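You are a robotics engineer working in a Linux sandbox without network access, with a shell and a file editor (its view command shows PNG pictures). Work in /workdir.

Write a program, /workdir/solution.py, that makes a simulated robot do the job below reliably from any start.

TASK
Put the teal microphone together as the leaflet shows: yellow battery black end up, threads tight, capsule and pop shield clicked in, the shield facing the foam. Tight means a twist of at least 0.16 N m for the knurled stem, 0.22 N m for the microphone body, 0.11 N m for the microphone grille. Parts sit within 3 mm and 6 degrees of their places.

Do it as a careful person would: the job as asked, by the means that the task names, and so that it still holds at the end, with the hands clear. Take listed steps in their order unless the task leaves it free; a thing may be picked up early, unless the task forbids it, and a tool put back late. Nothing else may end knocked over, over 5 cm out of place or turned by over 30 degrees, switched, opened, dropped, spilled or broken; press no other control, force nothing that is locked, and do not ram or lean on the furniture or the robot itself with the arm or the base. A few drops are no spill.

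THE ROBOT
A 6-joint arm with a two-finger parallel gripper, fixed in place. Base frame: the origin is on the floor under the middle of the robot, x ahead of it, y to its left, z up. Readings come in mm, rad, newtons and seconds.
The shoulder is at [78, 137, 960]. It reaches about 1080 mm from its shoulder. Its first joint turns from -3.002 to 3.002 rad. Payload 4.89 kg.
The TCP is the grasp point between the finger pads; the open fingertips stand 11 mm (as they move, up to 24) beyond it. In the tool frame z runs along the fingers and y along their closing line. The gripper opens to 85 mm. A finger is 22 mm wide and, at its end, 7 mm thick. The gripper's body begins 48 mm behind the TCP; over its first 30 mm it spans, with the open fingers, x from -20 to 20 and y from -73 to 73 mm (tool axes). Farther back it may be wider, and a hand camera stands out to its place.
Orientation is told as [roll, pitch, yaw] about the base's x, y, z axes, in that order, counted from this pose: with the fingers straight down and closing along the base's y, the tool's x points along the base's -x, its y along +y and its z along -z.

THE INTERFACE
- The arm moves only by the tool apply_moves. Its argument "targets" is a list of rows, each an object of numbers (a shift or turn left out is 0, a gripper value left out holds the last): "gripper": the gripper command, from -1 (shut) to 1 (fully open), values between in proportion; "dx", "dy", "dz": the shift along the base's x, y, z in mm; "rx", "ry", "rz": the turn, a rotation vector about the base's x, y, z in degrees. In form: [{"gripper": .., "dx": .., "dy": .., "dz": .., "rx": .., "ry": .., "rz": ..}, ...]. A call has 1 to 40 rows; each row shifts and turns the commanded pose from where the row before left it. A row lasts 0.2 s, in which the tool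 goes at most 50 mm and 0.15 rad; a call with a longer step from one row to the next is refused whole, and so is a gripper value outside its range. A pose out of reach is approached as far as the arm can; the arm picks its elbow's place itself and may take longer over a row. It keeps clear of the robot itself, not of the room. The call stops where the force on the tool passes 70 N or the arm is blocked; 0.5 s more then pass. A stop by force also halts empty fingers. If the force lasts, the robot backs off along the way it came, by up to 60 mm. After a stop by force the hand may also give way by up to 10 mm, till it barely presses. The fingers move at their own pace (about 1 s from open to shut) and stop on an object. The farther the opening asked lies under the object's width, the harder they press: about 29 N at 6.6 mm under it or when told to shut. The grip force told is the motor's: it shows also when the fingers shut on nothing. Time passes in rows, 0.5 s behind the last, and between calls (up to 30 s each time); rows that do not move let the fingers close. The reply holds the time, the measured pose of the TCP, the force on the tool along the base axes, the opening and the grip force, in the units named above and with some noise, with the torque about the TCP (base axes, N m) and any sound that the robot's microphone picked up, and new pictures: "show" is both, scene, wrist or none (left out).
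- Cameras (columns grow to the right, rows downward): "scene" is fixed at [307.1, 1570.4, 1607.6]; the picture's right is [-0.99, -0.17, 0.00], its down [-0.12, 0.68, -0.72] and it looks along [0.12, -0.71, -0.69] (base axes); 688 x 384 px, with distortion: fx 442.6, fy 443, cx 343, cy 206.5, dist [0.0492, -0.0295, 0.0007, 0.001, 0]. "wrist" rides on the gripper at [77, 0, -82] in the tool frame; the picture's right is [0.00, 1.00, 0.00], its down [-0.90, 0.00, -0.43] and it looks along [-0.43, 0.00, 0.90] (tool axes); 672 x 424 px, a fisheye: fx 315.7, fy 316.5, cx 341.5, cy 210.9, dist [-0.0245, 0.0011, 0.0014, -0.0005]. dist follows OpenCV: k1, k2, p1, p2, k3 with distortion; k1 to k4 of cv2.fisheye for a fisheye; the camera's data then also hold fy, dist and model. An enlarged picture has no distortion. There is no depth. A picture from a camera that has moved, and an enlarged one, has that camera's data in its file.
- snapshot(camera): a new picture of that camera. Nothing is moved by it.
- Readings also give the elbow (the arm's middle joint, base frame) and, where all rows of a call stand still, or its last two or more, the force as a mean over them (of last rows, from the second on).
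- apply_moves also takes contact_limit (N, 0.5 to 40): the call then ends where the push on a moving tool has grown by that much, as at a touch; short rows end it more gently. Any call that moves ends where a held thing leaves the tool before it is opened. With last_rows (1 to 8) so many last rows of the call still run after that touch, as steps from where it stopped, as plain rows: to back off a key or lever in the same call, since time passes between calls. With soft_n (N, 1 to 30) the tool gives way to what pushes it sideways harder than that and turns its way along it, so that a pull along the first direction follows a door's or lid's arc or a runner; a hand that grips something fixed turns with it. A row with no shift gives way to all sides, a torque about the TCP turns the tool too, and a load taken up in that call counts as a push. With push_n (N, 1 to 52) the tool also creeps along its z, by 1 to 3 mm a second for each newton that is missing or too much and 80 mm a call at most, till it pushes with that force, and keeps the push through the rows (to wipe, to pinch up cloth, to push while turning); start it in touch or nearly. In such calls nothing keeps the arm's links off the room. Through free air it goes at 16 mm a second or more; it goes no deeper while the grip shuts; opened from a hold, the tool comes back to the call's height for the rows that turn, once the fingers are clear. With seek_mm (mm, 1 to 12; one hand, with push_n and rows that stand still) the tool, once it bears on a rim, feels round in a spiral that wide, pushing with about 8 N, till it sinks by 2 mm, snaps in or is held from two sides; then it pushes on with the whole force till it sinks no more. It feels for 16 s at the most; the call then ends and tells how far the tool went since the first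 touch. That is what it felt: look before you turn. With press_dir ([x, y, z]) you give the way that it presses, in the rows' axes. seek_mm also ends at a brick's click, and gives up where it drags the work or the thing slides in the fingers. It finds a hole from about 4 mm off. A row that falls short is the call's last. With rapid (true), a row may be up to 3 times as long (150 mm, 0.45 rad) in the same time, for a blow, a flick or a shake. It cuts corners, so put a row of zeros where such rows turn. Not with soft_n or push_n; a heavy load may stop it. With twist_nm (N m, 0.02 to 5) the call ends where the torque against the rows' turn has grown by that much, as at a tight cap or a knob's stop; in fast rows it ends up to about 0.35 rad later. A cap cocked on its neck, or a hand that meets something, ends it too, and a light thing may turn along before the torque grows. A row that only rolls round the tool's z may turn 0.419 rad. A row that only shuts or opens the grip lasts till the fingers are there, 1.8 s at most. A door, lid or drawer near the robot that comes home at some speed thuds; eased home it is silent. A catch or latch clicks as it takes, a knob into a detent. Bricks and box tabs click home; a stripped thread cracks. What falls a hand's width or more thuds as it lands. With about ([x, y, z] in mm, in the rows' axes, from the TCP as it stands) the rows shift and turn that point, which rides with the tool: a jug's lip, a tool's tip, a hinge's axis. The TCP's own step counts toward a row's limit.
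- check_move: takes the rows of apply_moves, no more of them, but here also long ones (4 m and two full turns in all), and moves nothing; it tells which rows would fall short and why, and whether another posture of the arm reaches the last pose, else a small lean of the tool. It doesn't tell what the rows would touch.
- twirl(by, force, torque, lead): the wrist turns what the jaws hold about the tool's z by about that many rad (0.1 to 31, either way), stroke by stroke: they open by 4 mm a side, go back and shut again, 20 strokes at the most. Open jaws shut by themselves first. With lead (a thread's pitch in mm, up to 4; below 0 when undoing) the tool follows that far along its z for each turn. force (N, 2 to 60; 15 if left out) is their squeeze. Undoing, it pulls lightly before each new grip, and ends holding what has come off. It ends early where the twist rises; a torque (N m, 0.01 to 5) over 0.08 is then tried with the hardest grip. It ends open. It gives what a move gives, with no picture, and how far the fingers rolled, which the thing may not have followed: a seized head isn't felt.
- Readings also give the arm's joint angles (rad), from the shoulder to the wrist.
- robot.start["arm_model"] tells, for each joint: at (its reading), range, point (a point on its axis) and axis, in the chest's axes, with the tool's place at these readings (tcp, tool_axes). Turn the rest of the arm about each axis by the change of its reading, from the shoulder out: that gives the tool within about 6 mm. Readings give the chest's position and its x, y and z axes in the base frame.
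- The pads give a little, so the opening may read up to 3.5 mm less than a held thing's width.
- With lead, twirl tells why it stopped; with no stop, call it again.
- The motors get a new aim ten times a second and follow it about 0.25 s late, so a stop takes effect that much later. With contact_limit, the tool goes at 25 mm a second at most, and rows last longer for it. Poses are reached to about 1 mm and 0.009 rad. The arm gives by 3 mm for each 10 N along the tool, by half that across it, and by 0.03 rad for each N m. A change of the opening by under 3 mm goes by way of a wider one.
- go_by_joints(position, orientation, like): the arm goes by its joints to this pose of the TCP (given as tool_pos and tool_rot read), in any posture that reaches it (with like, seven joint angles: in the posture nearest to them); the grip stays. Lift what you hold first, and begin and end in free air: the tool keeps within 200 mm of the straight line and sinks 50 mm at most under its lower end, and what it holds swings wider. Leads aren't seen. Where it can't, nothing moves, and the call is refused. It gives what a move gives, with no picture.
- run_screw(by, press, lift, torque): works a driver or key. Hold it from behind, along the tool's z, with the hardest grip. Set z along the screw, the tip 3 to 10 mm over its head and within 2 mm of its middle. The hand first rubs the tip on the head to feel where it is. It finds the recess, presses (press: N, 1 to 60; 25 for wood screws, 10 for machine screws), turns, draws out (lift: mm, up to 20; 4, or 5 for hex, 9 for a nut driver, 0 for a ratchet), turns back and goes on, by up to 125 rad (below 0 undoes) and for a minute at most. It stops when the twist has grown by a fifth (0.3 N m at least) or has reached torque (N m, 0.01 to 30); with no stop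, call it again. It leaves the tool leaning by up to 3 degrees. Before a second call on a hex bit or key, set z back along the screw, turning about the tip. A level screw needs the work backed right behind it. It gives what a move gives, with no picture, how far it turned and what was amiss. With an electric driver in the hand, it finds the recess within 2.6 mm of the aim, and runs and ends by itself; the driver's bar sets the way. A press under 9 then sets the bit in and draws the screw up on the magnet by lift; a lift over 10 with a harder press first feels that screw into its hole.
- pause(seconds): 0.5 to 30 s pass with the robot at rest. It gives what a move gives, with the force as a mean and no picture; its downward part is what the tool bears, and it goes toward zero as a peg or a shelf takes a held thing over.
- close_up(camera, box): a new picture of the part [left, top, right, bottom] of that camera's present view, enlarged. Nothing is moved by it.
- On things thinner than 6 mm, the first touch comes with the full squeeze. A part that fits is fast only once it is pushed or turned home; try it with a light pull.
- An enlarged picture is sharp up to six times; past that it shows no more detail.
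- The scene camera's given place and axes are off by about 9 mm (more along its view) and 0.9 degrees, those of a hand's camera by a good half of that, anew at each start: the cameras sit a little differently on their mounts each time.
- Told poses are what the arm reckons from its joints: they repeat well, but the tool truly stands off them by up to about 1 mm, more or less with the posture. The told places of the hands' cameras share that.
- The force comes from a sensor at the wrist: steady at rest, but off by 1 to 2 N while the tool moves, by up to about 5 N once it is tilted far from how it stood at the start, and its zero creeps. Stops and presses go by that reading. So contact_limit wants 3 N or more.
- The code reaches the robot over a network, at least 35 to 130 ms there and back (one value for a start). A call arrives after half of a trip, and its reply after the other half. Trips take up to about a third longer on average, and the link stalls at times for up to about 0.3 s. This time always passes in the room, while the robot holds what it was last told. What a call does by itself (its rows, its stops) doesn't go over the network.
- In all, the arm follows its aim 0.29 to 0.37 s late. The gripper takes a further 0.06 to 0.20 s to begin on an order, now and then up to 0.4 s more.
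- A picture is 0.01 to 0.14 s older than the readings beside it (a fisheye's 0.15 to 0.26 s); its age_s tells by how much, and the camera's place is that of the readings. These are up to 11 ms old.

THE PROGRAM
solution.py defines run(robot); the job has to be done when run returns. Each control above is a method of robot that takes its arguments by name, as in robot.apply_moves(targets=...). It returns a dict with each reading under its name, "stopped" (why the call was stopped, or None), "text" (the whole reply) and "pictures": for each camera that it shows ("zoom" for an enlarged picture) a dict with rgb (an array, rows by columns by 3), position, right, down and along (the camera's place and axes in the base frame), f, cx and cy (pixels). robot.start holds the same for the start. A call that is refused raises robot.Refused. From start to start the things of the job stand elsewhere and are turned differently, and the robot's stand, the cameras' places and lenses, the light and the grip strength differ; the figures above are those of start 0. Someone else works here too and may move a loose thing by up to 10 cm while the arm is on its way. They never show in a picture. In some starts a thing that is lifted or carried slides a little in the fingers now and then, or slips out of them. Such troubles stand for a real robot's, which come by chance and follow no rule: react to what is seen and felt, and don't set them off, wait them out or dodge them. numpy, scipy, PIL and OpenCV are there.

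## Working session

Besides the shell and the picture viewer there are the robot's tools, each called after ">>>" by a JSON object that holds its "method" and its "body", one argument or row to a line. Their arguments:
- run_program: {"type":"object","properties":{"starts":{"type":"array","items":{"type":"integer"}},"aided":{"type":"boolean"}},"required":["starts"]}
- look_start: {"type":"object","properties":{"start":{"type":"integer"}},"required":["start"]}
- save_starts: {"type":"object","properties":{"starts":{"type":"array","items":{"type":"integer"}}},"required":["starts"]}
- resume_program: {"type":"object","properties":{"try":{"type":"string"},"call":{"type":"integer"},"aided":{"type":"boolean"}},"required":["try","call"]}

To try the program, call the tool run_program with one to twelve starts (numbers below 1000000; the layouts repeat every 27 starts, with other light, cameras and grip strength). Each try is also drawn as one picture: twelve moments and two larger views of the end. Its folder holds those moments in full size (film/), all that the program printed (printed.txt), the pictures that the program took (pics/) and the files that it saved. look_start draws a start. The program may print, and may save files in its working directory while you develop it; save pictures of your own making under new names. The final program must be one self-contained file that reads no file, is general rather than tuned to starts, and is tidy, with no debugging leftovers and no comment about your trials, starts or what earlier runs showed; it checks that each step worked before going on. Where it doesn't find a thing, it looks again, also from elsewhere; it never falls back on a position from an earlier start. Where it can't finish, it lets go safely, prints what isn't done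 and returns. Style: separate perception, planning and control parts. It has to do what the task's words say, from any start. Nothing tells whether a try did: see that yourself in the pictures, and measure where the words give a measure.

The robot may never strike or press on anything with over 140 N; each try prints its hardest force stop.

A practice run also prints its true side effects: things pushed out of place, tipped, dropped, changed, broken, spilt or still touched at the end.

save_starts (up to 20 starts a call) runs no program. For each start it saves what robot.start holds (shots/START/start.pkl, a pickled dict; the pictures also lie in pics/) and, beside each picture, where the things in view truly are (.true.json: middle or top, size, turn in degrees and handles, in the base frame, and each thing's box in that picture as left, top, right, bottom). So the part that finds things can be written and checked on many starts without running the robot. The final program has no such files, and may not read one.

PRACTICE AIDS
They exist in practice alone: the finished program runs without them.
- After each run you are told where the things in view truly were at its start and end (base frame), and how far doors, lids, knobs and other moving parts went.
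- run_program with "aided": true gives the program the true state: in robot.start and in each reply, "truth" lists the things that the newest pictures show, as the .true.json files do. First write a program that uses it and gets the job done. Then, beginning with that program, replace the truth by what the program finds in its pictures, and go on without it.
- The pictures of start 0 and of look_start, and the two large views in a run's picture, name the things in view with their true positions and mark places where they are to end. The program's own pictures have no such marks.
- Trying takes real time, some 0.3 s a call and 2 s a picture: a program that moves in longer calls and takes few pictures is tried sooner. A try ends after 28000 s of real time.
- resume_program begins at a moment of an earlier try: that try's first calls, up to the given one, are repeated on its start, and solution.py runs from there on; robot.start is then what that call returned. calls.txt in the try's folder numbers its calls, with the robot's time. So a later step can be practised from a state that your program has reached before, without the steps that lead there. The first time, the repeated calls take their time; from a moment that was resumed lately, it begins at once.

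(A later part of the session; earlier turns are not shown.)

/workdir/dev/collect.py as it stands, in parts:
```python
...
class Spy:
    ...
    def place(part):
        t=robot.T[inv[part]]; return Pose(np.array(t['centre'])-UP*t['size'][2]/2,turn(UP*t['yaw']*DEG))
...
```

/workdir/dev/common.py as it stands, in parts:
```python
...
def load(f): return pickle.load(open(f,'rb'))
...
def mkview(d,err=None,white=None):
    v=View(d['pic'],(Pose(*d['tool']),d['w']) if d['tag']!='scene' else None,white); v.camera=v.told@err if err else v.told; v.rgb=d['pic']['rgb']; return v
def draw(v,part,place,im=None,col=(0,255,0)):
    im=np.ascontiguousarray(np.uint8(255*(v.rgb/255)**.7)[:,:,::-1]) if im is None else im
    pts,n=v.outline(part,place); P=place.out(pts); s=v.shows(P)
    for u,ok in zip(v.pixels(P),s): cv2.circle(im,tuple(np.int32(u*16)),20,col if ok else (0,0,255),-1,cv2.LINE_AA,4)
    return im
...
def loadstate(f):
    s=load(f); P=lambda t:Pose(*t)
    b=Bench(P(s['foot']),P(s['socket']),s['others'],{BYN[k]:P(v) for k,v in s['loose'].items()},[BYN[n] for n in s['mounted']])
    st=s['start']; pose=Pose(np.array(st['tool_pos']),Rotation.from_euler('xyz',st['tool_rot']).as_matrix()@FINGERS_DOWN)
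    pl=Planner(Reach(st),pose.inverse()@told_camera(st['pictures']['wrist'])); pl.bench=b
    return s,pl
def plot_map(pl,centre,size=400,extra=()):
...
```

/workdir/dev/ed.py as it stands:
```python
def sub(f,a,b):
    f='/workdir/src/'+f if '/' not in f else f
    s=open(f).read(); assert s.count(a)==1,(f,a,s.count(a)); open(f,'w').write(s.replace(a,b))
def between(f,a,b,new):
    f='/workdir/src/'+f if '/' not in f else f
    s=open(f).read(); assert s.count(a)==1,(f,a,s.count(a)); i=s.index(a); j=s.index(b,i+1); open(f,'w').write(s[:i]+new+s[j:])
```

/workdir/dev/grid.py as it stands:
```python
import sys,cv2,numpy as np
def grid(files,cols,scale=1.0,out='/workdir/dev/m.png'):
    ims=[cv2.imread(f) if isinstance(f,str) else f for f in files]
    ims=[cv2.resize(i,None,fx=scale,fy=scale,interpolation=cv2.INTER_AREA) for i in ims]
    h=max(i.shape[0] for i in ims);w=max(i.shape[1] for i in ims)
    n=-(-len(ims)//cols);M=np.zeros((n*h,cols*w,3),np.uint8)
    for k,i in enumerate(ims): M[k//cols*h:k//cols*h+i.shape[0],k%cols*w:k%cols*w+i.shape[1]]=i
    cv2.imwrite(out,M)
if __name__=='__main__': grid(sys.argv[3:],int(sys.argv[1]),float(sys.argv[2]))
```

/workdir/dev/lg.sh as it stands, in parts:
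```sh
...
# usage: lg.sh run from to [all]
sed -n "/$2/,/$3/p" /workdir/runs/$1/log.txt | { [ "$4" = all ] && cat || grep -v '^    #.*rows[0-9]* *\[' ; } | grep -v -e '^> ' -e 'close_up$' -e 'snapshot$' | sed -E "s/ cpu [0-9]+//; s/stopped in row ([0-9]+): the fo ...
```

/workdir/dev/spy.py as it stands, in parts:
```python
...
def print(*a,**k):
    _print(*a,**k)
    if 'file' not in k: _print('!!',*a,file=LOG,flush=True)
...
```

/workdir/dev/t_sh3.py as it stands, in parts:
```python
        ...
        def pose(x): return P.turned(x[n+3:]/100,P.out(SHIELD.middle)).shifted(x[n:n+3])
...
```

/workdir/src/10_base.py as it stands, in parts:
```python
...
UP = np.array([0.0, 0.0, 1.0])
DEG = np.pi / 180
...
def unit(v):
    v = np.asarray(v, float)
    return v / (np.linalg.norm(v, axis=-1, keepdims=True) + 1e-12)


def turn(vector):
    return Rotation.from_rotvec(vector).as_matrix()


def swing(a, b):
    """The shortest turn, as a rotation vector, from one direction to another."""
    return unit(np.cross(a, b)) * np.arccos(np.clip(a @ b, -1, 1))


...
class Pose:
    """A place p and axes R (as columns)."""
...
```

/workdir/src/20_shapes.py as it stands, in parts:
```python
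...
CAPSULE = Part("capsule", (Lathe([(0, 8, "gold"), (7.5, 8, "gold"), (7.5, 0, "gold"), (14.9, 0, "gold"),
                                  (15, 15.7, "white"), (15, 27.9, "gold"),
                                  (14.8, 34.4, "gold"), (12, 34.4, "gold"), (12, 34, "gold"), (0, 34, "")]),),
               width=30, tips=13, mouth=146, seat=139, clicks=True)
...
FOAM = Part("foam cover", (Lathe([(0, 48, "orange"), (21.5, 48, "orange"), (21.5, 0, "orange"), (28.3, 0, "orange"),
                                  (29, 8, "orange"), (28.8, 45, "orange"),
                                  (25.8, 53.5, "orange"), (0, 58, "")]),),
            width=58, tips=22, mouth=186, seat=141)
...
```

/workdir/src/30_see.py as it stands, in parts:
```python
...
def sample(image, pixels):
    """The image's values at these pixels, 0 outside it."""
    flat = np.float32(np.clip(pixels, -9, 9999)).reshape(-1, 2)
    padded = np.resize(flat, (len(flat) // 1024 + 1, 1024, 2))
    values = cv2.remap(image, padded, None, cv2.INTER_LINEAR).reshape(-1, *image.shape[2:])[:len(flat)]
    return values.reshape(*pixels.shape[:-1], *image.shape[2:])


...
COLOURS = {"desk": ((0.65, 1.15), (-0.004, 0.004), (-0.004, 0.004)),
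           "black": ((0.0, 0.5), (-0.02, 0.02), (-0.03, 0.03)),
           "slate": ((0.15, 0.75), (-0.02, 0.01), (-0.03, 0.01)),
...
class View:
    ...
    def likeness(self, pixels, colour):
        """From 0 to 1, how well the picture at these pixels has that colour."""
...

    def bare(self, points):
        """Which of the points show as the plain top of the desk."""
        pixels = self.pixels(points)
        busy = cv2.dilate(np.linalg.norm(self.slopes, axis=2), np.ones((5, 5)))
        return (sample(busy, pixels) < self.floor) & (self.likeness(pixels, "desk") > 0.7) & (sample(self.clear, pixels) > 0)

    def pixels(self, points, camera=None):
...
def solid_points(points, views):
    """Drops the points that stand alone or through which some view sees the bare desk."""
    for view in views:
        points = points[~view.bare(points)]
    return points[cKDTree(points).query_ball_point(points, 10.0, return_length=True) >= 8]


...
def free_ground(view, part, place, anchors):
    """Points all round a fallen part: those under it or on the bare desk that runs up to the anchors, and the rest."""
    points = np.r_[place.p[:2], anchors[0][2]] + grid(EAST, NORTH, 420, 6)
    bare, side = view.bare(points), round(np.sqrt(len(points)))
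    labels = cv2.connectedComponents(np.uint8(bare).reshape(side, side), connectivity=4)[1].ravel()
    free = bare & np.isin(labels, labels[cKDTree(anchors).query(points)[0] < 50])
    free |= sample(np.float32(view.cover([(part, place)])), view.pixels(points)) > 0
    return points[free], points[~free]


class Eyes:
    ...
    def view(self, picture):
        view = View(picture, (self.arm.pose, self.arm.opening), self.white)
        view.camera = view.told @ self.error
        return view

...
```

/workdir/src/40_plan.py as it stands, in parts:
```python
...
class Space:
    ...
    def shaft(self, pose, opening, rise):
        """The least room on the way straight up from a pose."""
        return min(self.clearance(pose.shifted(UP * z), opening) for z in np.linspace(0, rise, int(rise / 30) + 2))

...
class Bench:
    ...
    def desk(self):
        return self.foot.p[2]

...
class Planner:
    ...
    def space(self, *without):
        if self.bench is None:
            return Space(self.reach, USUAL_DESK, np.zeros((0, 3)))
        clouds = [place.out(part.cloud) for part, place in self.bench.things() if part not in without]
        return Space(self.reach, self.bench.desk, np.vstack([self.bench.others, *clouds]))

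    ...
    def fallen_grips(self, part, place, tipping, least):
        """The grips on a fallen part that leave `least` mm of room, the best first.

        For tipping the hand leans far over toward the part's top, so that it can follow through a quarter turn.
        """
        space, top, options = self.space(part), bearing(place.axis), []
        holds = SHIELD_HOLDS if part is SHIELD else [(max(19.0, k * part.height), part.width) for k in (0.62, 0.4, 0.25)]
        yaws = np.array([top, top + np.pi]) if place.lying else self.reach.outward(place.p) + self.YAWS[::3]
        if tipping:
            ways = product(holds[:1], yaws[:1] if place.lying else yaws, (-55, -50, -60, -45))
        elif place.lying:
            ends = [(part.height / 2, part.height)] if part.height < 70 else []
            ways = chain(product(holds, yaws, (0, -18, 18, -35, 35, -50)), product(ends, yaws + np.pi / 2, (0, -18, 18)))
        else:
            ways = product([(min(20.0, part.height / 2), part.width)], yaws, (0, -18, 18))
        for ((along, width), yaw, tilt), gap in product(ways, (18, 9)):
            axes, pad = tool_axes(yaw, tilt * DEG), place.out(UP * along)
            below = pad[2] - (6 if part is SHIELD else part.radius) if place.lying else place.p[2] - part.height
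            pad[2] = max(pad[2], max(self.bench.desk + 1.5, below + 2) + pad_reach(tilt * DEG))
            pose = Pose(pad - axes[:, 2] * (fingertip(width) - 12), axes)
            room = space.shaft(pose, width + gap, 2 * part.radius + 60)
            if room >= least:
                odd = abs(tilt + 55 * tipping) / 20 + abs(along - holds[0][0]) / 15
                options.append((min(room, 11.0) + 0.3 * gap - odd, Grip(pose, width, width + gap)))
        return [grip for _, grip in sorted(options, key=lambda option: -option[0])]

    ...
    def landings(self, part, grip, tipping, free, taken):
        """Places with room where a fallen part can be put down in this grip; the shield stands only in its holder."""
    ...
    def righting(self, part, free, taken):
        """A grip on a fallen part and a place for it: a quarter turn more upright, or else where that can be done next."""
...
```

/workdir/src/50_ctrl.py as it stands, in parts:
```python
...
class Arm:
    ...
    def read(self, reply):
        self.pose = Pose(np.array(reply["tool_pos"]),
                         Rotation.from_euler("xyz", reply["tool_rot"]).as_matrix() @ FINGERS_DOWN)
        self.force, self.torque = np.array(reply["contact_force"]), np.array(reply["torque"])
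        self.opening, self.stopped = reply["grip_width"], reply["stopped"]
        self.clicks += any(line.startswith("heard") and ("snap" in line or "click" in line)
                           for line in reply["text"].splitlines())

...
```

>>> {"method": "run_program", "body": {
  "starts": [4,36,37,54,55,56,57],
  "aided": true
}}

```text
start 4: the program ran to its end; ended at 739 s after 357 calls; force stops 0; side effects: none; picture: runs/020_start4/film.png
truly, at the start (base frame, mm): round microphone foot middle [578.0, 678.0, 778.0], turned 33.0 degrees; shock mount middle [649.0, 542.0, 771.0], turned 109.0 degrees; yellow battery middle [791.0, 549.0, 785.0], turned 34.0 degrees; foam cover middle [468.0, 811.0, 789.0], turned -105.0 degrees; knurled stem middle [701.0, 622.0, 787.0], turned -77.0 degrees; microphone body middle [388.0, 717.0, 801.0], turned 60.0 degrees; microphone capsule middle [589.0, 472.0, 777.0], turned 129.0 degrees; microphone grille middle [450.0, 625.0, 785.0], turned 11.0 degrees; pop shield middle [745.0, 435.0, 855.0], turned 23.0 degrees; wooden parts holder middle [720.0, 429.0, 770.0], turned -67.0 degrees
truly, at the end (base frame, mm): round microphone foot middle [578.0, 677.0, 778.0], turned 33.0 degrees; shock mount middle [578.0, 678.0, 831.0], turned 110.0 degrees; foam cover middle [577.0, 677.0, 930.0], turned -115.0 degrees; knurled stem middle [578.0, 677.0, 807.0], turned -69.0 degrees; microphone body middle [578.0, 677.0, 865.0], turned 19.0 degrees; pop shield middle [622.0, 705.0, 871.0], turned 33.0 degrees; usb stick middle [714.0, 728.0, 764.0], turned -25.0 degrees; wooden parts holder middle [720.0, 429.0, 770.0], turned -67.0 degrees
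truly, parts that move: puzzle game case lid turns from 0 (shut) to 115 (open) degrees: 108 at the start, 108 to 108 on the way, 108 at the end; racing game case lid turns from 0 (shut) to 115 (open) degrees: 115 at the start, 115 to 115 on the way, 115 at the end
body: it slipped out of the fingers
battery: it slipped out of the fingers
The microphone is assembled.
clock 739 calls 357 cpu 102 rss 584

start 36: the program ran to its end; ended at 798 s after 374 calls; force stops 0; side effects: none; picture: runs/020_start36/film.png
truly, at the start (base frame, mm): round microphone foot middle [503.0, 672.0, 778.0], turned 46.0 degrees; shock mount middle [539.0, 513.0, 771.0], turned 79.0 degrees; yellow battery middle [457.0, 559.0, 785.0], turned -13.0 degrees; foam cover middle [337.0, 799.0, 789.0], turned 126.0 degrees; knurled stem middle [366.0, 599.0, 787.0], turned 111.0 degrees; microphone body middle [393.0, 752.0, 801.0], turned -126.0 degrees; microphone capsule middle [606.0, 398.0, 777.0], turned 130.0 degrees; microphone grille middle [342.0, 699.0, 785.0], turned 125.0 degrees; pop shield middle [703.0, 475.0, 855.0], turned 75.0 degrees
truly, at the end (base frame, mm): round microphone foot middle [502.0, 672.0, 778.0], turned 46.0 degrees; shock mount middle [502.0, 672.0, 831.0], turned 87.0 degrees; foam cover middle [503.0, 672.0, 930.0], turned 96.0 degrees; knurled stem middle [502.0, 672.0, 807.0], turned 125.0 degrees; microphone body middle [502.0, 672.0, 865.0], turned -82.0 degrees; pop shield middle [539.0, 709.0, 871.0], turned -134.0 degrees; usb stick middle [643.0, 728.0, 764.0], turned -25.0 degrees
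truly, parts that move: racing game case lid turns from 0 (shut) to 115 (open) degrees: 115 at the start, 115 to 115 on the way, 115 at the end; puzzle game case lid turns from 0 (shut) to 115 (open) degrees: 108 at the start, 108 to 108 on the way, 108 at the end
knurled stem: it slipped out of the fingers
capsule: it slipped out of the fingers
The microphone is assembled.
clock 798 calls 374 cpu 124 rss 555

start 37: the program ran to its end; ended at 759 s after 409 calls; force stops 0; side effects: mk grille on the floor; picture: runs/020_start37/film.png
truly, at the start (base frame, mm): round microphone foot middle [380.0, 616.0, 778.0], turned -121.0 degrees; shock mount middle [499.0, 533.0, 771.0], turned 8.0 degrees; yellow battery middle [510.0, 686.0, 785.0], turned -47.0 degrees; foam cover middle [391.0, 843.0, 789.0], turned 53.0 degrees; knurled stem middle [463.0, 807.0, 787.0], turned -57.0 degrees; microphone body middle [323.0, 752.0, 801.0], turned 151.0 degrees; microphone capsule middle [556.0, 587.0, 777.0], turned -26.0 degrees; microphone grille middle [559.0, 724.0, 785.0], turned 25.0 degrees; pop shield middle [675.0, 560.0, 855.0], turned 79.0 degrees
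truly, at the end (base frame, mm): round microphone foot middle [379.0, 615.0, 778.0], turned -121.0 degrees; shock mount middle [380.0, 615.0, 831.0], turned 12.0 degrees; foam cover middle [391.0, 843.0, 789.0], turned 53.0 degrees; knurled stem middle [379.0, 615.0, 807.0], turned -106.0 degrees; microphone body middle [379.0, 615.0, 865.0], turned 124.0 degrees; microphone capsule middle [379.0, 615.0, 916.0], turned 2.0 degrees; microphone grille middle [385.0, 296.0, 21.0], turned 3.0 degrees; pop shield middle [675.0, 560.0, 855.0], turned 79.0 degrees
truly, parts that move: racing game case lid turns from 0 (shut) to 115 (open) degrees: 115 at the start, 115 to 115 on the way, 115 at the end
body: it slipped out of the fingers
grille: it slipped out of the fingers
grille: it is nowhere to be seen
Stopped. Not mounted: grille, foam cover, pop shield.
clock 759 calls 409 cpu 251 rss 554

start 54: the program ran to its end; ended at 841 s after 402 calls; force stops 0; side effects: none; picture: runs/020_start54/film.png
truly, at the start (base frame, mm): round microphone foot middle [482.0, 604.0, 778.0], turned -50.0 degrees; shock mount middle [571.0, 710.0, 771.0], turned -146.0 degrees; yellow battery middle [641.0, 395.0, 785.0], turned 2.0 degrees; foam cover middle [360.0, 764.0, 789.0], turned 146.0 degrees; knurled stem middle [629.0, 640.0, 787.0], turned 12.0 degrees; microphone body middle [304.0, 704.0, 801.0], turned 100.0 degrees; microphone capsule middle [591.0, 442.0, 777.0], turned -72.0 degrees; microphone grille middle [437.0, 806.0, 785.0], turned -150.0 degrees; pop shield middle [734.0, 474.0, 855.0], turned 30.0 degrees
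truly, at the end (base frame, mm): round microphone foot middle [482.0, 604.0, 778.0], turned -50.0 degrees; shock mount middle [482.0, 603.0, 831.0], turned -153.0 degrees; foam cover middle [482.0, 604.0, 930.0], turned 93.0 degrees; knurled stem middle [482.0, 604.0, 807.0], turned -37.0 degrees; microphone body middle [482.0, 604.0, 865.0], turned 60.0 degrees; pop shield middle [515.0, 564.0, 871.0], turned -50.0 degrees
truly, parts that move: puzzle game case lid turns from 0 (shut) to 115 (open) degrees: 108 at the start, 108 to 108 on the way, 108 at the end; racing game case lid turns from 0 (shut) to 115 (open) degrees: 115 at the start, 115 to 115 on the way, 115 at the end
body: it slipped out of the fingers
capsule: it slipped out of the fingers
The microphone is assembled.
clock 841 calls 402 cpu 137 rss 606

start 55: the program ran to its end; ended at 592 s after 302 calls; force stops 0; side effects: none; picture: runs/020_start55/film.png
truly, at the start (base frame, mm): round microphone foot middle [457.0, 613.0, 778.0], turned -161.0 degrees; shock mount middle [513.0, 410.0, 771.0], turned -128.0 degrees; yellow battery middle [695.0, 424.0, 785.0], turned -156.0 degrees; foam cover middle [298.0, 788.0, 789.0], turned -51.0 degrees; knurled stem middle [219.0, 721.0, 787.0], turned -63.0 degrees; microphone body middle [272.0, 687.0, 801.0], turned -76.0 degrees; microphone capsule middle [672.0, 545.0, 777.0], turned 100.0 degrees; microphone grille middle [372.0, 719.0, 785.0], turned -41.0 degrees; pop shield middle [625.0, 480.0, 855.0], turned 52.0 degrees
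truly, at the end (base frame, mm): round microphone foot middle [457.0, 612.0, 778.0], turned -161.0 degrees; shock mount middle [458.0, 613.0, 831.0], turned -119.0 degrees; yellow battery middle [457.0, 613.0, 884.0], turned 154.0 degrees; foam cover middle [298.0, 788.0, 789.0], turned -51.0 degrees; knurled stem middle [457.0, 612.0, 807.0], turned -124.0 degrees; microphone body middle [457.0, 612.0, 865.0], turned -109.0 degrees; microphone capsule middle [691.0, 546.0, 775.0], turned 108.0 degrees; microphone grille middle [372.0, 719.0, 785.0], turned -41.0 degrees; pop shield middle [625.0, 480.0, 855.0], turned 52.0 degrees; wooden parts holder middle [606.0, 463.0, 770.0], turned -38.0 degrees; usb stick middle [608.0, 693.0, 764.0], turned -25.0 degrees
truly, parts that move: racing game case lid turns from 0 (shut) to 115 (open) degrees: 115 at the start, 115 to 115 on the way, 115 at the end; puzzle game case lid turns from 0 (shut) to 115 (open) degrees: 108 at the start, 108 to 108 on the way, 108 at the end
capsule: it slipped out of the fingers
capsule: there is no room to stand it up
capsule: there is no room to stand it up
capsule: there is no room to stand it up
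capsule: there is no room to stand it up
Stopped. Not mounted: capsule, grille, foam cover, pop shield.
clock 592 calls 302 cpu 150 rss 610

start 56: the program ran to its end; ended at 1034 s after 521 calls; force stops 0; side effects: none; picture: runs/020_start56/film.png
truly, at the start (base frame, mm): round microphone foot middle [400.0, 684.0, 778.0], turned 158.0 degrees; shock mount middle [518.0, 588.0, 771.0], turned -45.0 degrees; yellow battery middle [563.0, 635.0, 785.0], turned -175.0 degrees; foam cover middle [332.0, 842.0, 789.0], turned -46.0 degrees; knurled stem middle [182.0, 760.0, 787.0], turned 53.0 degrees; microphone body middle [231.0, 833.0, 801.0], turned -109.0 degrees; microphone capsule middle [636.0, 497.0, 777.0], turned -141.0 degrees; microphone grille middle [243.0, 738.0, 785.0], turned -98.0 degrees; pop shield middle [530.0, 457.0, 855.0], turned 30.0 degrees; wooden parts holder middle [507.0, 448.0, 770.0], turned -60.0 degrees
truly, at the end (base frame, mm): round microphone foot middle [399.0, 684.0, 778.0], turned 158.0 degrees; shock mount middle [399.0, 684.0, 831.0], turned 52.0 degrees; foam cover middle [400.0, 684.0, 930.0], turned -54.0 degrees; knurled stem middle [399.0, 684.0, 807.0], turned 84.0 degrees; microphone body middle [399.0, 684.0, 865.0], turned -165.0 degrees; pop shield middle [351.0, 704.0, 871.0], turned -22.0 degrees; wooden parts holder middle [507.0, 448.0, 770.0], turned -61.0 degrees; usb stick middle [537.0, 764.0, 764.0], turned -25.0 degrees
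truly, parts that move: racing game case lid turns from 0 (shut) to 115 (open) degrees: 115 at the start, 115 to 115 on the way, 115 at the end; puzzle game case lid turns from 0 (shut) to 115 (open) degrees: 108 at the start, 108 to 108 on the way, 108 at the end
shock mount: it slipped out of the fingers
capsule: it slipped out of the fingers
The microphone is assembled.
clock 1034 calls 521 cpu 272 rss 556

start 57: the program ran to its end; ended at 957 s after 462 calls; force stops 0; side effects: none; picture: runs/020_start57/film.png
truly, at the start (base frame, mm): round microphone foot middle [522.0, 685.0, 778.0], turned -131.0 degrees; shock mount middle [442.0, 531.0, 771.0], turned 50.0 degrees; yellow battery middle [566.0, 425.0, 785.0], turned -129.0 degrees; foam cover middle [273.0, 779.0, 789.0], turned -157.0 degrees; knurled stem middle [540.0, 508.0, 787.0], turned -54.0 degrees; microphone body middle [352.0, 725.0, 801.0], turned 156.0 degrees; microphone capsule middle [400.0, 652.0, 777.0], turned 159.0 degrees; microphone grille middle [424.0, 817.0, 785.0], turned -41.0 degrees; pop shield middle [674.0, 546.0, 855.0], turned 72.0 degrees
truly, at the end (base frame, mm): round microphone foot middle [522.0, 685.0, 778.0], turned -131.0 degrees; shock mount middle [522.0, 685.0, 831.0], turned 44.0 degrees; foam cover middle [522.0, 685.0, 930.0], turned -79.0 degrees; knurled stem middle [522.0, 685.0, 807.0], turned -45.0 degrees; microphone body middle [522.0, 685.0, 865.0], turned 127.0 degrees; pop shield middle [487.0, 646.0, 871.0], turned -131.0 degrees; usb stick middle [608.0, 764.0, 764.0], turned -25.0 degrees; wooden parts holder middle [663.0, 524.0, 770.0], turned -18.0 degrees; marker pen middle [718.0, 647.0, 769.0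], turned -37.0 degrees
truly, parts that move: racing game case lid turns from 0 (shut) to 115 (open) degrees: 115 at the start, 115 to 115 on the way, 115 at the end; puzzle game case lid turns from 0 (shut) to 115 (open) degrees: 108 at the start, 108 to 108 on the way, 108 at the end
battery: it slipped out of the fingers
foam cover: it slipped out of the fingers
foam cover: there is no room to stand it up
foam cover: there is no room to stand it up
The microphone is assembled.
clock 957 calls 462 cpu 150 rss 635
```

```bash
cd /workdir; for r in runs/020_*; do echo "== $r"; grep -h '^ACC\|^< find\|^< righting\|^!!' $r/log.txt | sed -E "s/'name.*'centre'//; s/'size.*'yaw'//; s/ cpu.*//; s/, 'foot_top_z.*//; s/ +/ /g; s/[(){}':]//g" | cut -c1-150; done
```

```text
== runs/020_start36
ACCIDENT knurled stem row 2 of 6 h 52 from foot 93
!! knurled stem it slipped out of the fingers
< find [412. 623.5 759.9] lean 0.0 err [ 0. -0.5 -0.2] tilt 0,  [412.0, 624.0, 787.0],  113.0, tilt 0
ACCIDENT capsule row 1 of 13 h 107 from foot 293
!! capsule it slipped out of the fingers
< find [604.3 396.3 759.9] lean 0.0 err [ 0.3 -0.7 0.1] tilt 0,  [604.0, 397.0, 777.0],  135.0, tilt 0
!! The microphone is assembled.
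!! clock 798 calls 374
== runs/020_start37
ACCIDENT body row 4 of 9 h 126 from foot 89
!! body it slipped out of the fingers
< find [339.8 712. 760.1] lean 0.0 err [-0.2 0. -0.1] tilt 0,  [340.0, 712.0, 801.0],  147.0, tilt 0
ACCIDENT grille row 9 of 13 h 198 from foot 34
!! grille it slipped out of the fingers
!! grille it is nowhere to be seen
!! Stopped. Not mounted grille, foam cover, pop shield.
!! clock 759 calls 409
== runs/020_start4
!! body it slipped out of the fingers
< find [387.3 717.4 759.7] lean 0.0 err [-0.7 0.4 -0.5] tilt 0,  [388.0, 717.0, 801.0],  58.0, tilt 0
ACCIDENT battery row 11 of 14 h 192 from foot 31
!! battery it slipped out of the fingers
< find [612.9 656. 780.3] lean 0.0 err [-1.1 -0. 0.1] tilt 0,  [614.0, 656.0, 805.0],  58.0, tilt 0
!! The microphone is assembled.
!! clock 739 calls 357
== runs/020_start54
ACCIDENT body row 1 of 10 h 99 from foot 204
!! body it slipped out of the fingers
< find [303.6 704.3 759.8] lean 0.0 err [-0.4 0.3 -0.4] tilt 0,  [304.0, 704.0, 801.0],  99.0, tilt 0
ACCIDENT capsule row 6 of 10 h 168 from foot 98
!! capsule it slipped out of the fingers
< find [553.6 510.2 774.7] lean 89.9 err [ 0.2 -0.6 -0.3] tilt 90,  [565.0, 498.0, 775.0],  -138.0, tilt 90
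< righting tilt 45 w 30/48 room 12 goal [620. 576. 760.] lean 0
< find [618.7 575.2 759.8] lean 0.0 err [-0.3 0.2 -0. ] tilt 0,  [619.0, 575.0, 777.0],  35.0, tilt 0
!! The microphone is assembled.
!! clock 841 calls 402
== runs/020_start55
ACCIDENT capsule row 1 of 33 h 108 from foot 217
!! capsule it slipped out of the fingers
< find [673.9 541.3 774.6] lean 90.3 err [-0.7 0.6 -0.5] tilt 90,  [691.0, 546.0, 775.0],  108.0, tilt 90
!! capsule there is no room to stand it up
< find [674. 541.2 774.5] lean 90.0 err [-0.6 0.6 -0.6] tilt 90,  [691.0, 546.0, 775.0],  108.0, tilt 90
!! capsule there is no room to stand it up
< find [673.7 541.2 774.6] lean 90.4 err [-0.9 0.6 -0.5] tilt 90,  [691.0, 546.0, 775.0],  108.0, tilt 90
!! capsule there is no room to stand it up
< find [673.9 541.2 774.6] lean 90.4 err [-0.8 0.6 -0.5] tilt 90,  [691.0, 546.0, 775.0],  108.0, tilt 90
!! capsule there is no room to stand it up
!! Stopped. Not mounted capsule, grille, foam cover, pop shield.
!! clock 592 calls 302
== runs/020_start56
ACCIDENT shock mount row 4 of 7 h 96 from foot 61
!! shock mount it slipped out of the fingers
< find [472.6 625.8 781.6] lean 180.0 err [ 0.6 0.8 -9.4] tilt 21,  [472.0, 625.0, 780.0],  -45.0, tilt 21
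< righting tilt 45 w 58/76 room 8 goal [383. 532. 788.] lean 90
< find [387.4 547.2 759.6] lean 0.0 err [-0.6 -0.8 -0.4] tilt 0,  [388.0, 548.0, 771.0],  55.0, tilt 0
ACCIDENT capsule row 9 of 13 h 168 from foot 100
!! capsule it slipped out of the fingers
< find [481.5 618.6 774.9] lean 90.6 err [-0.8 0.4 -0.3] tilt 90,  [469.0, 629.0, 775.0],  -130.0, tilt 90
< righting tilt 0 w 30/48 room 9 goal [532. 627. 775.] lean 90
< find [525.7 613.6 774.5] lean 89.4 err [ 0. -0.4 -0.4] tilt 90,  [541.0, 606.0, 775.0],  62.0, tilt 90
< righting tilt 55 w 30/48 room 13 goal [592. 542. 760.] lean 0
< find [593. 539.9 759.6] lean 0.0 err [-1. -0.1 -0.2] tilt 0,  [594.0, 540.0, 777.0],  -112.0, tilt 0
!! The microphone is assembled.
!! clock 1034 calls 521
== runs/020_start57
ACCIDENT battery row 7 of 12 h 162 from foot 132
!! battery it slipped out of the fingers
< find [545.8 549.8 767.5] lean 91.4 err [-0.2 -0.1 -0.1] tilt 90,  [562.0, 531.0, 767.0],  -140.0, tilt 90
< righting tilt 50 w 14/32 room 7 goal [594. 586. 760.] lean 0
< find [593.8 585. 759.6] lean 0.0 err [-0.2 0. -0.6] tilt 0,  [594.0, 585.0, 785.0],  -15.0, tilt 0
ACCIDENT foam cover row 9 of 13 h 208 from foot 100
!! foam cover it slipped out of the fingers
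< find [435.3 702.1 805.7] lean 87.0 err [ 0.4 0.1 -0.8] tilt 87,  [462.0, 692.0, 808.0],  -113.0, tilt 87
!! foam cover there is no room to stand it up
< find [435.4 702.1 806. ] lean 87.0 err [ 0.5 0.1 -0.5] tilt 87,  [462.0, 692.0, 808.0],  -113.0, tilt 87
!! foam cover there is no room to stand it up
< find [435.4 702.1 805.6] lean 87.0 err [ 0.5 0.1 -0.9] tilt 87,  [462.0, 692.0, 808.0],  -113.0, tilt 87
< righting tilt 18 w 58/76 room 13 goal [356. 699. 789.] lean 90
< find [355. 700.7 788.3] lean 89.0 err [-0.5 -0.7 -0.2] tilt 90,  [375.0, 680.0, 789.0],  -138.0, tilt 90
< righting tilt 55 w 58/76 room 12 goal [313. 773. 760.] lean 0
< find [312.1 771.6 759.6] lean 0.0 err [ 0.1 -0.4 -0.5] tilt 0,  [312.0, 772.0, 789.0],  -64.0, tilt 0
!! The microphone is assembled.
!! clock 957 calls 462
```

```bash
cd /workdir && grep -n "no room" -B4 runs/020_start55/log.txt | grep snapshot | head -2;  grep -n "no room" -B4 runs/020_start57/log.txt | grep snapshot | head -2; cat > dev/t_nr.py <<'E'
exec(open('/workdir/dev/common.py').read())
def case(run,part,key,n,base,centre):
    s,pl=loadstate(f'/workdir/runs/{run}/state_{key}.pkl'); b=pl.bench
    d=load(f'/workdir/runs/{run}/p{n:03d}.pkl'); v=mkview(d,Pose(*s['err']),s['white'])
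    ax=unit(np.array(centre)-base); place=Pose(np.array(base,float),turn(swing(UP,ax))); b.loose[part]=place
    s0,p0=loadstate(f'/workdir/runs/{run}/state_stem.pkl'); b.homes=dict(p0.bench.loose)
    free,taken=free_ground(v,part,place,[b.foot.p]+[h.p for h in b.homes.values()])
    for tip,least in((True,4),(False,1)):
        G=pl.fallen_grips(part,place,tip,least); print(part.name,'tipping',tip,len(G),[('%.0f'%(180-g.pose.lean/DEG),g.width,g.opening,'%.0f'%pl.space(part).shaft(g.pose,g.opening,100)) for g in G[:6]])
        for g in G[:4]:
            L=list(islice(pl.landings(part,g,tip,free,taken),60)); print('   landings',len(L), '' if tip else sum(bool(pl.fallen_grips(part,q,True,9)) for q in L))
    t=time.time()
    try: g,goal=pl.righting(part,free,taken); print('ok',g.width,goal.p.round(),'%.0f'%(goal.lean/DEG))
    except Trouble as e: print(e)
    print('time %.1f'%(time.time()-t))
    m=plot_map(pl,place.p,300,list(free[::3])); im=draw(v,part,place)
    return np.hstack([cv2.resize(m,(636,636)),cv2.resize(im,(1008,636))])
if __name__=='__main__':
    a=case('020_start55',CAPSULE,'capsule',int(sys.argv[1]),np.array([673.9,541.3,774.6]),[690.3,546.6,774.5])
    c=case('020_start57',FOAM,'cover',int(sys.argv[2]),np.array([435.3,702.1,805.7]),[462.4,692.1,807.2])
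    cv2.imwrite('/tmp/a.png',np.vstack([a,c]))
E
n1=$(grep "no room" -B4 runs/020_start55/log.txt | grep snapshot | head -1 | grep -o '[0-9]\+'); n2=$(grep "no room" -B4 runs/020_start57/log.txt | grep snapshot | head -1 | grep -o '[0-9]\+'); echo $n1 $n2; OMP_NUM_THREADS=1 python3 dev/t_nr.py $n1 $n2
```

```text
417-    #232 snapshot
471-    #254 snapshot
644-    #346 snapshot
672-    #358 snapshot
232 346
capsule tipping True 0 []
capsule tipping False 0 []
there is no room to stand it up
time 0.3
foam cover tipping True 0 []
foam cover tipping False 20 [('18', 58, 76, '13'), ('35', 58, 76, '16'), ('18', 58, 76, '17'), ('50', 58, 76, '15'), ('35', 58, 76, '19'), ('35', 58, 76, '21')]
   landings 49 0
   landings 40 0
   landings 49 0
   landings 18 0
there is no room to stand it up
time 9.5
```

View /tmp/a.png

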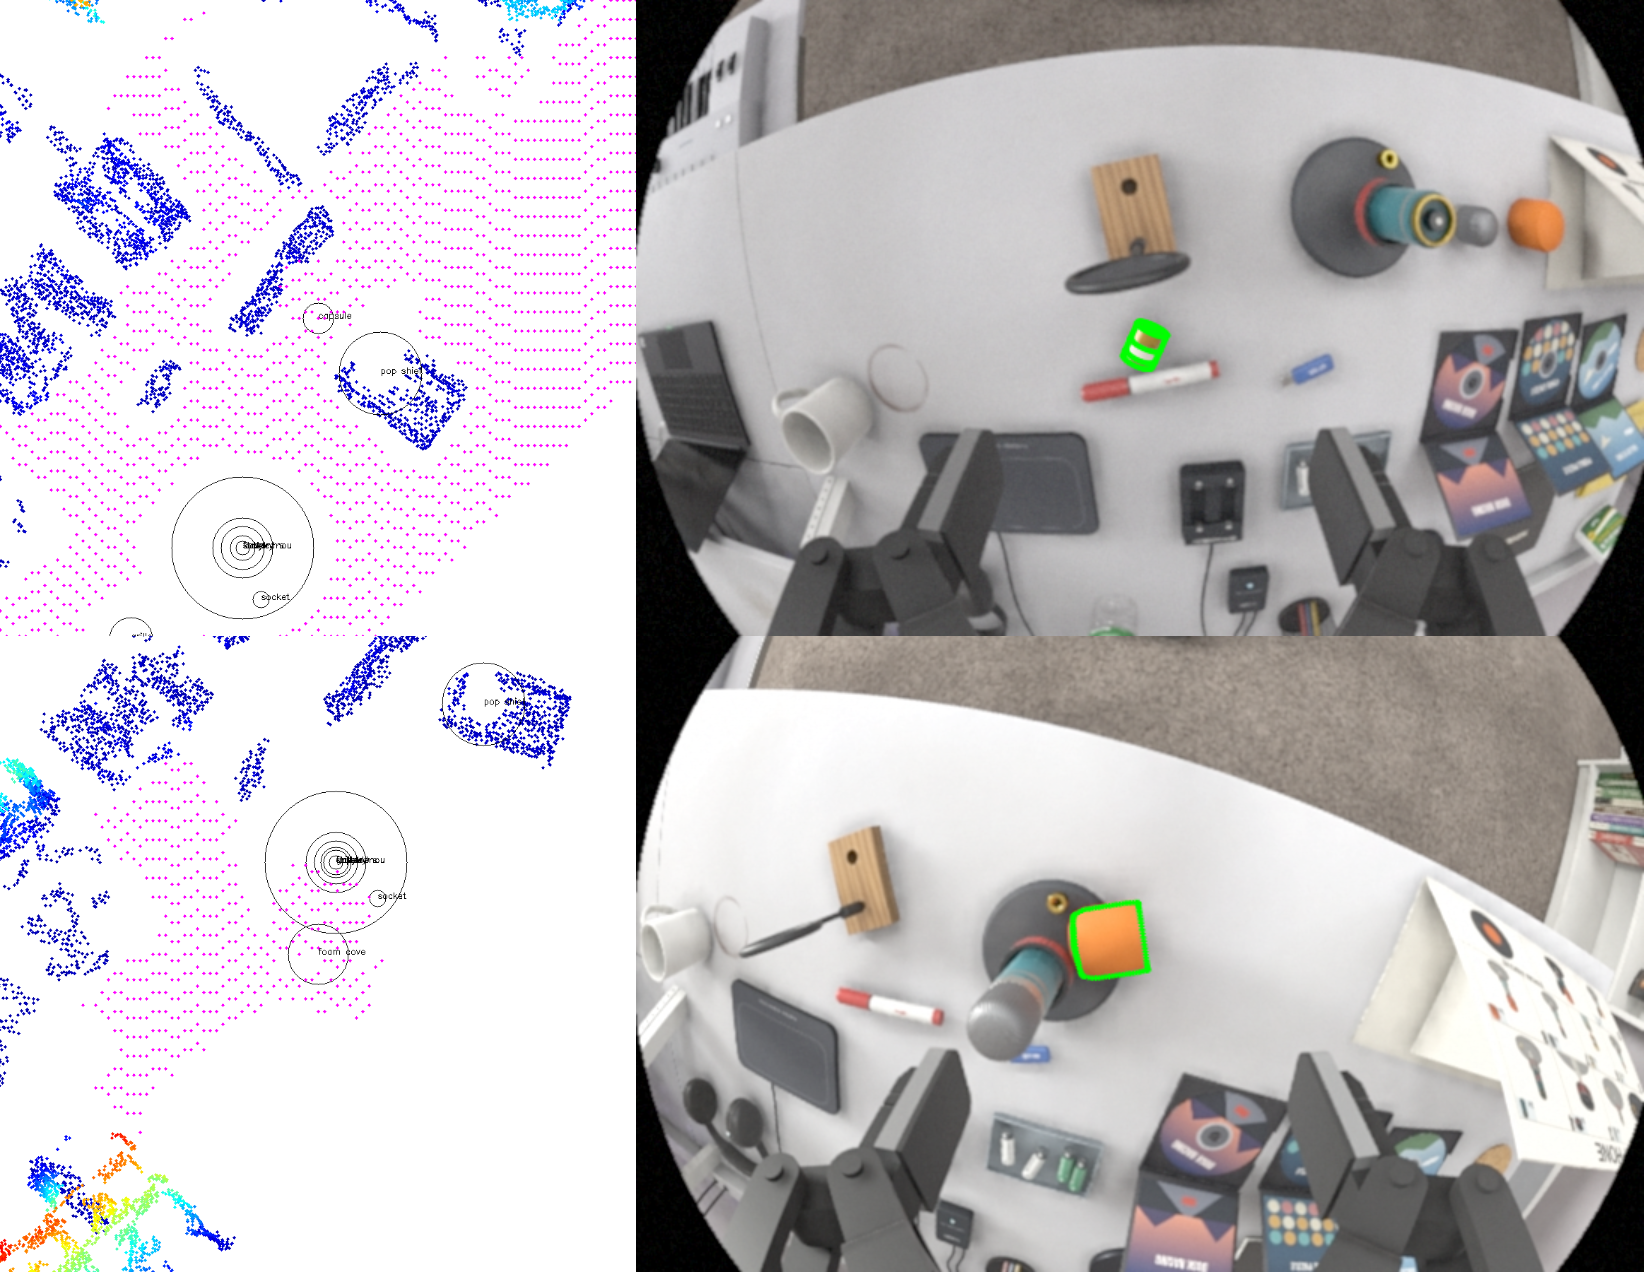

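```bash
cd /workdir && cat > /tmp/e.py <<'E'
exec(open('/workdir/dev/ed.py').read())
sub('30_see.py','''           "black":''','''           "pale": ((0.65, 1.6), (-0.008, 0.008), (-0.008, 0.008)),
           "black":''')
sub('30_see.py','''    def bare(self, points):
        """Which of the points show as the plain top of the desk."""
        pixels = self.pixels(points)
        busy = cv2.dilate(np.linalg.norm(self.slopes, axis=2), np.ones((5, 5)))
        return (sample(busy, pixels) < self.floor) & (self.likeness(pixels, "desk") > 0.7) & (sample(self.clear, pixels) > 0)
''','''    def bare(self, points, colour):
        """Which of the points show as a plain surface of that colour."""
        pixels = self.pixels(points)
        plain = sample(cv2.dilate(np.linalg.norm(self.slopes, axis=2), np.ones((5, 5))), pixels) < self.floor
        return plain & (self.likeness(pixels, colour) > 0.7) & (sample(self.clear, pixels) > 0)
''')
sub('30_see.py','~view.bare(points)]','~view.bare(points, "desk")]')
sub('30_see.py','bare, side = view.bare(points),','bare, side = view.bare(points, "pale"),')
sub('40_plan.py','''[(max(19.0, k * part.height), part.width) for k in (0.62, 0.4, 0.25)]
''','''[
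            (along, part.width) for along in (max(19.0, 0.62 * part.height), 0.4 * part.height, 0.22 * part.height)]
''')
E
python3 /tmp/e.py; OMP_NUM_THREADS=1 python3 dev/t_nr.py 232 346
```

```text
capsule tipping True 0 []
capsule tipping False 2 [('0', 30, 39, '7'), ('0', 30, 48, '3')]
   landings 60 14
   landings 60 14
ok 30 [603. 574. 774.] 90
time 1.2
foam cover tipping True 0 []
foam cover tipping False 20 [('18', 58, 76, '13'), ('35', 58, 76, '16'), ('18', 58, 76, '24'), ('50', 58, 76, '15'), ('35', 58, 76, '19'), ('35', 58, 76, '25')]
   landings 60 22
   landings 60 10
   landings 60 20
   landings 60 2
ok 58 [381. 656. 789.] 90
time 1.1
```

```bash
cd /workdir; ls; ls runs | tail -5; wc -l src/*; cat dev/build.sh; df -h /workdir | tail -1; free -m
```

```text
dev
pics
runs
shots
solution.py
src
start0
020_start4
020_start54
020_start55
020_start56
020_start57
  107 src/10_base.py
  192 src/20_shapes.py
  592 src/30_see.py
  391 src/40_plan.py
   80 src/50_ctrl.py
  525 src/60_job.py
 1887 total
#!/bin/bash
cd /workdir; cat src/*.py > solution.py; [ "$1" = final ] || cat dev/spy.py >> solution.py
[ -n "$2" ] && cat "$2" >> solution.py
python3 -m pyflakes solution.py 2>/dev/null | grep -v redefinition; python3 -c "import ast;ast.parse(open('solution.py').read())"; wc -l solution.py
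/dev/vda        252G   15G   67G  19% /
               total        used        free      shared  buff/cache   available
Mem:            3984         388        3419          13         433        3596
Swap:              0           0           0
```

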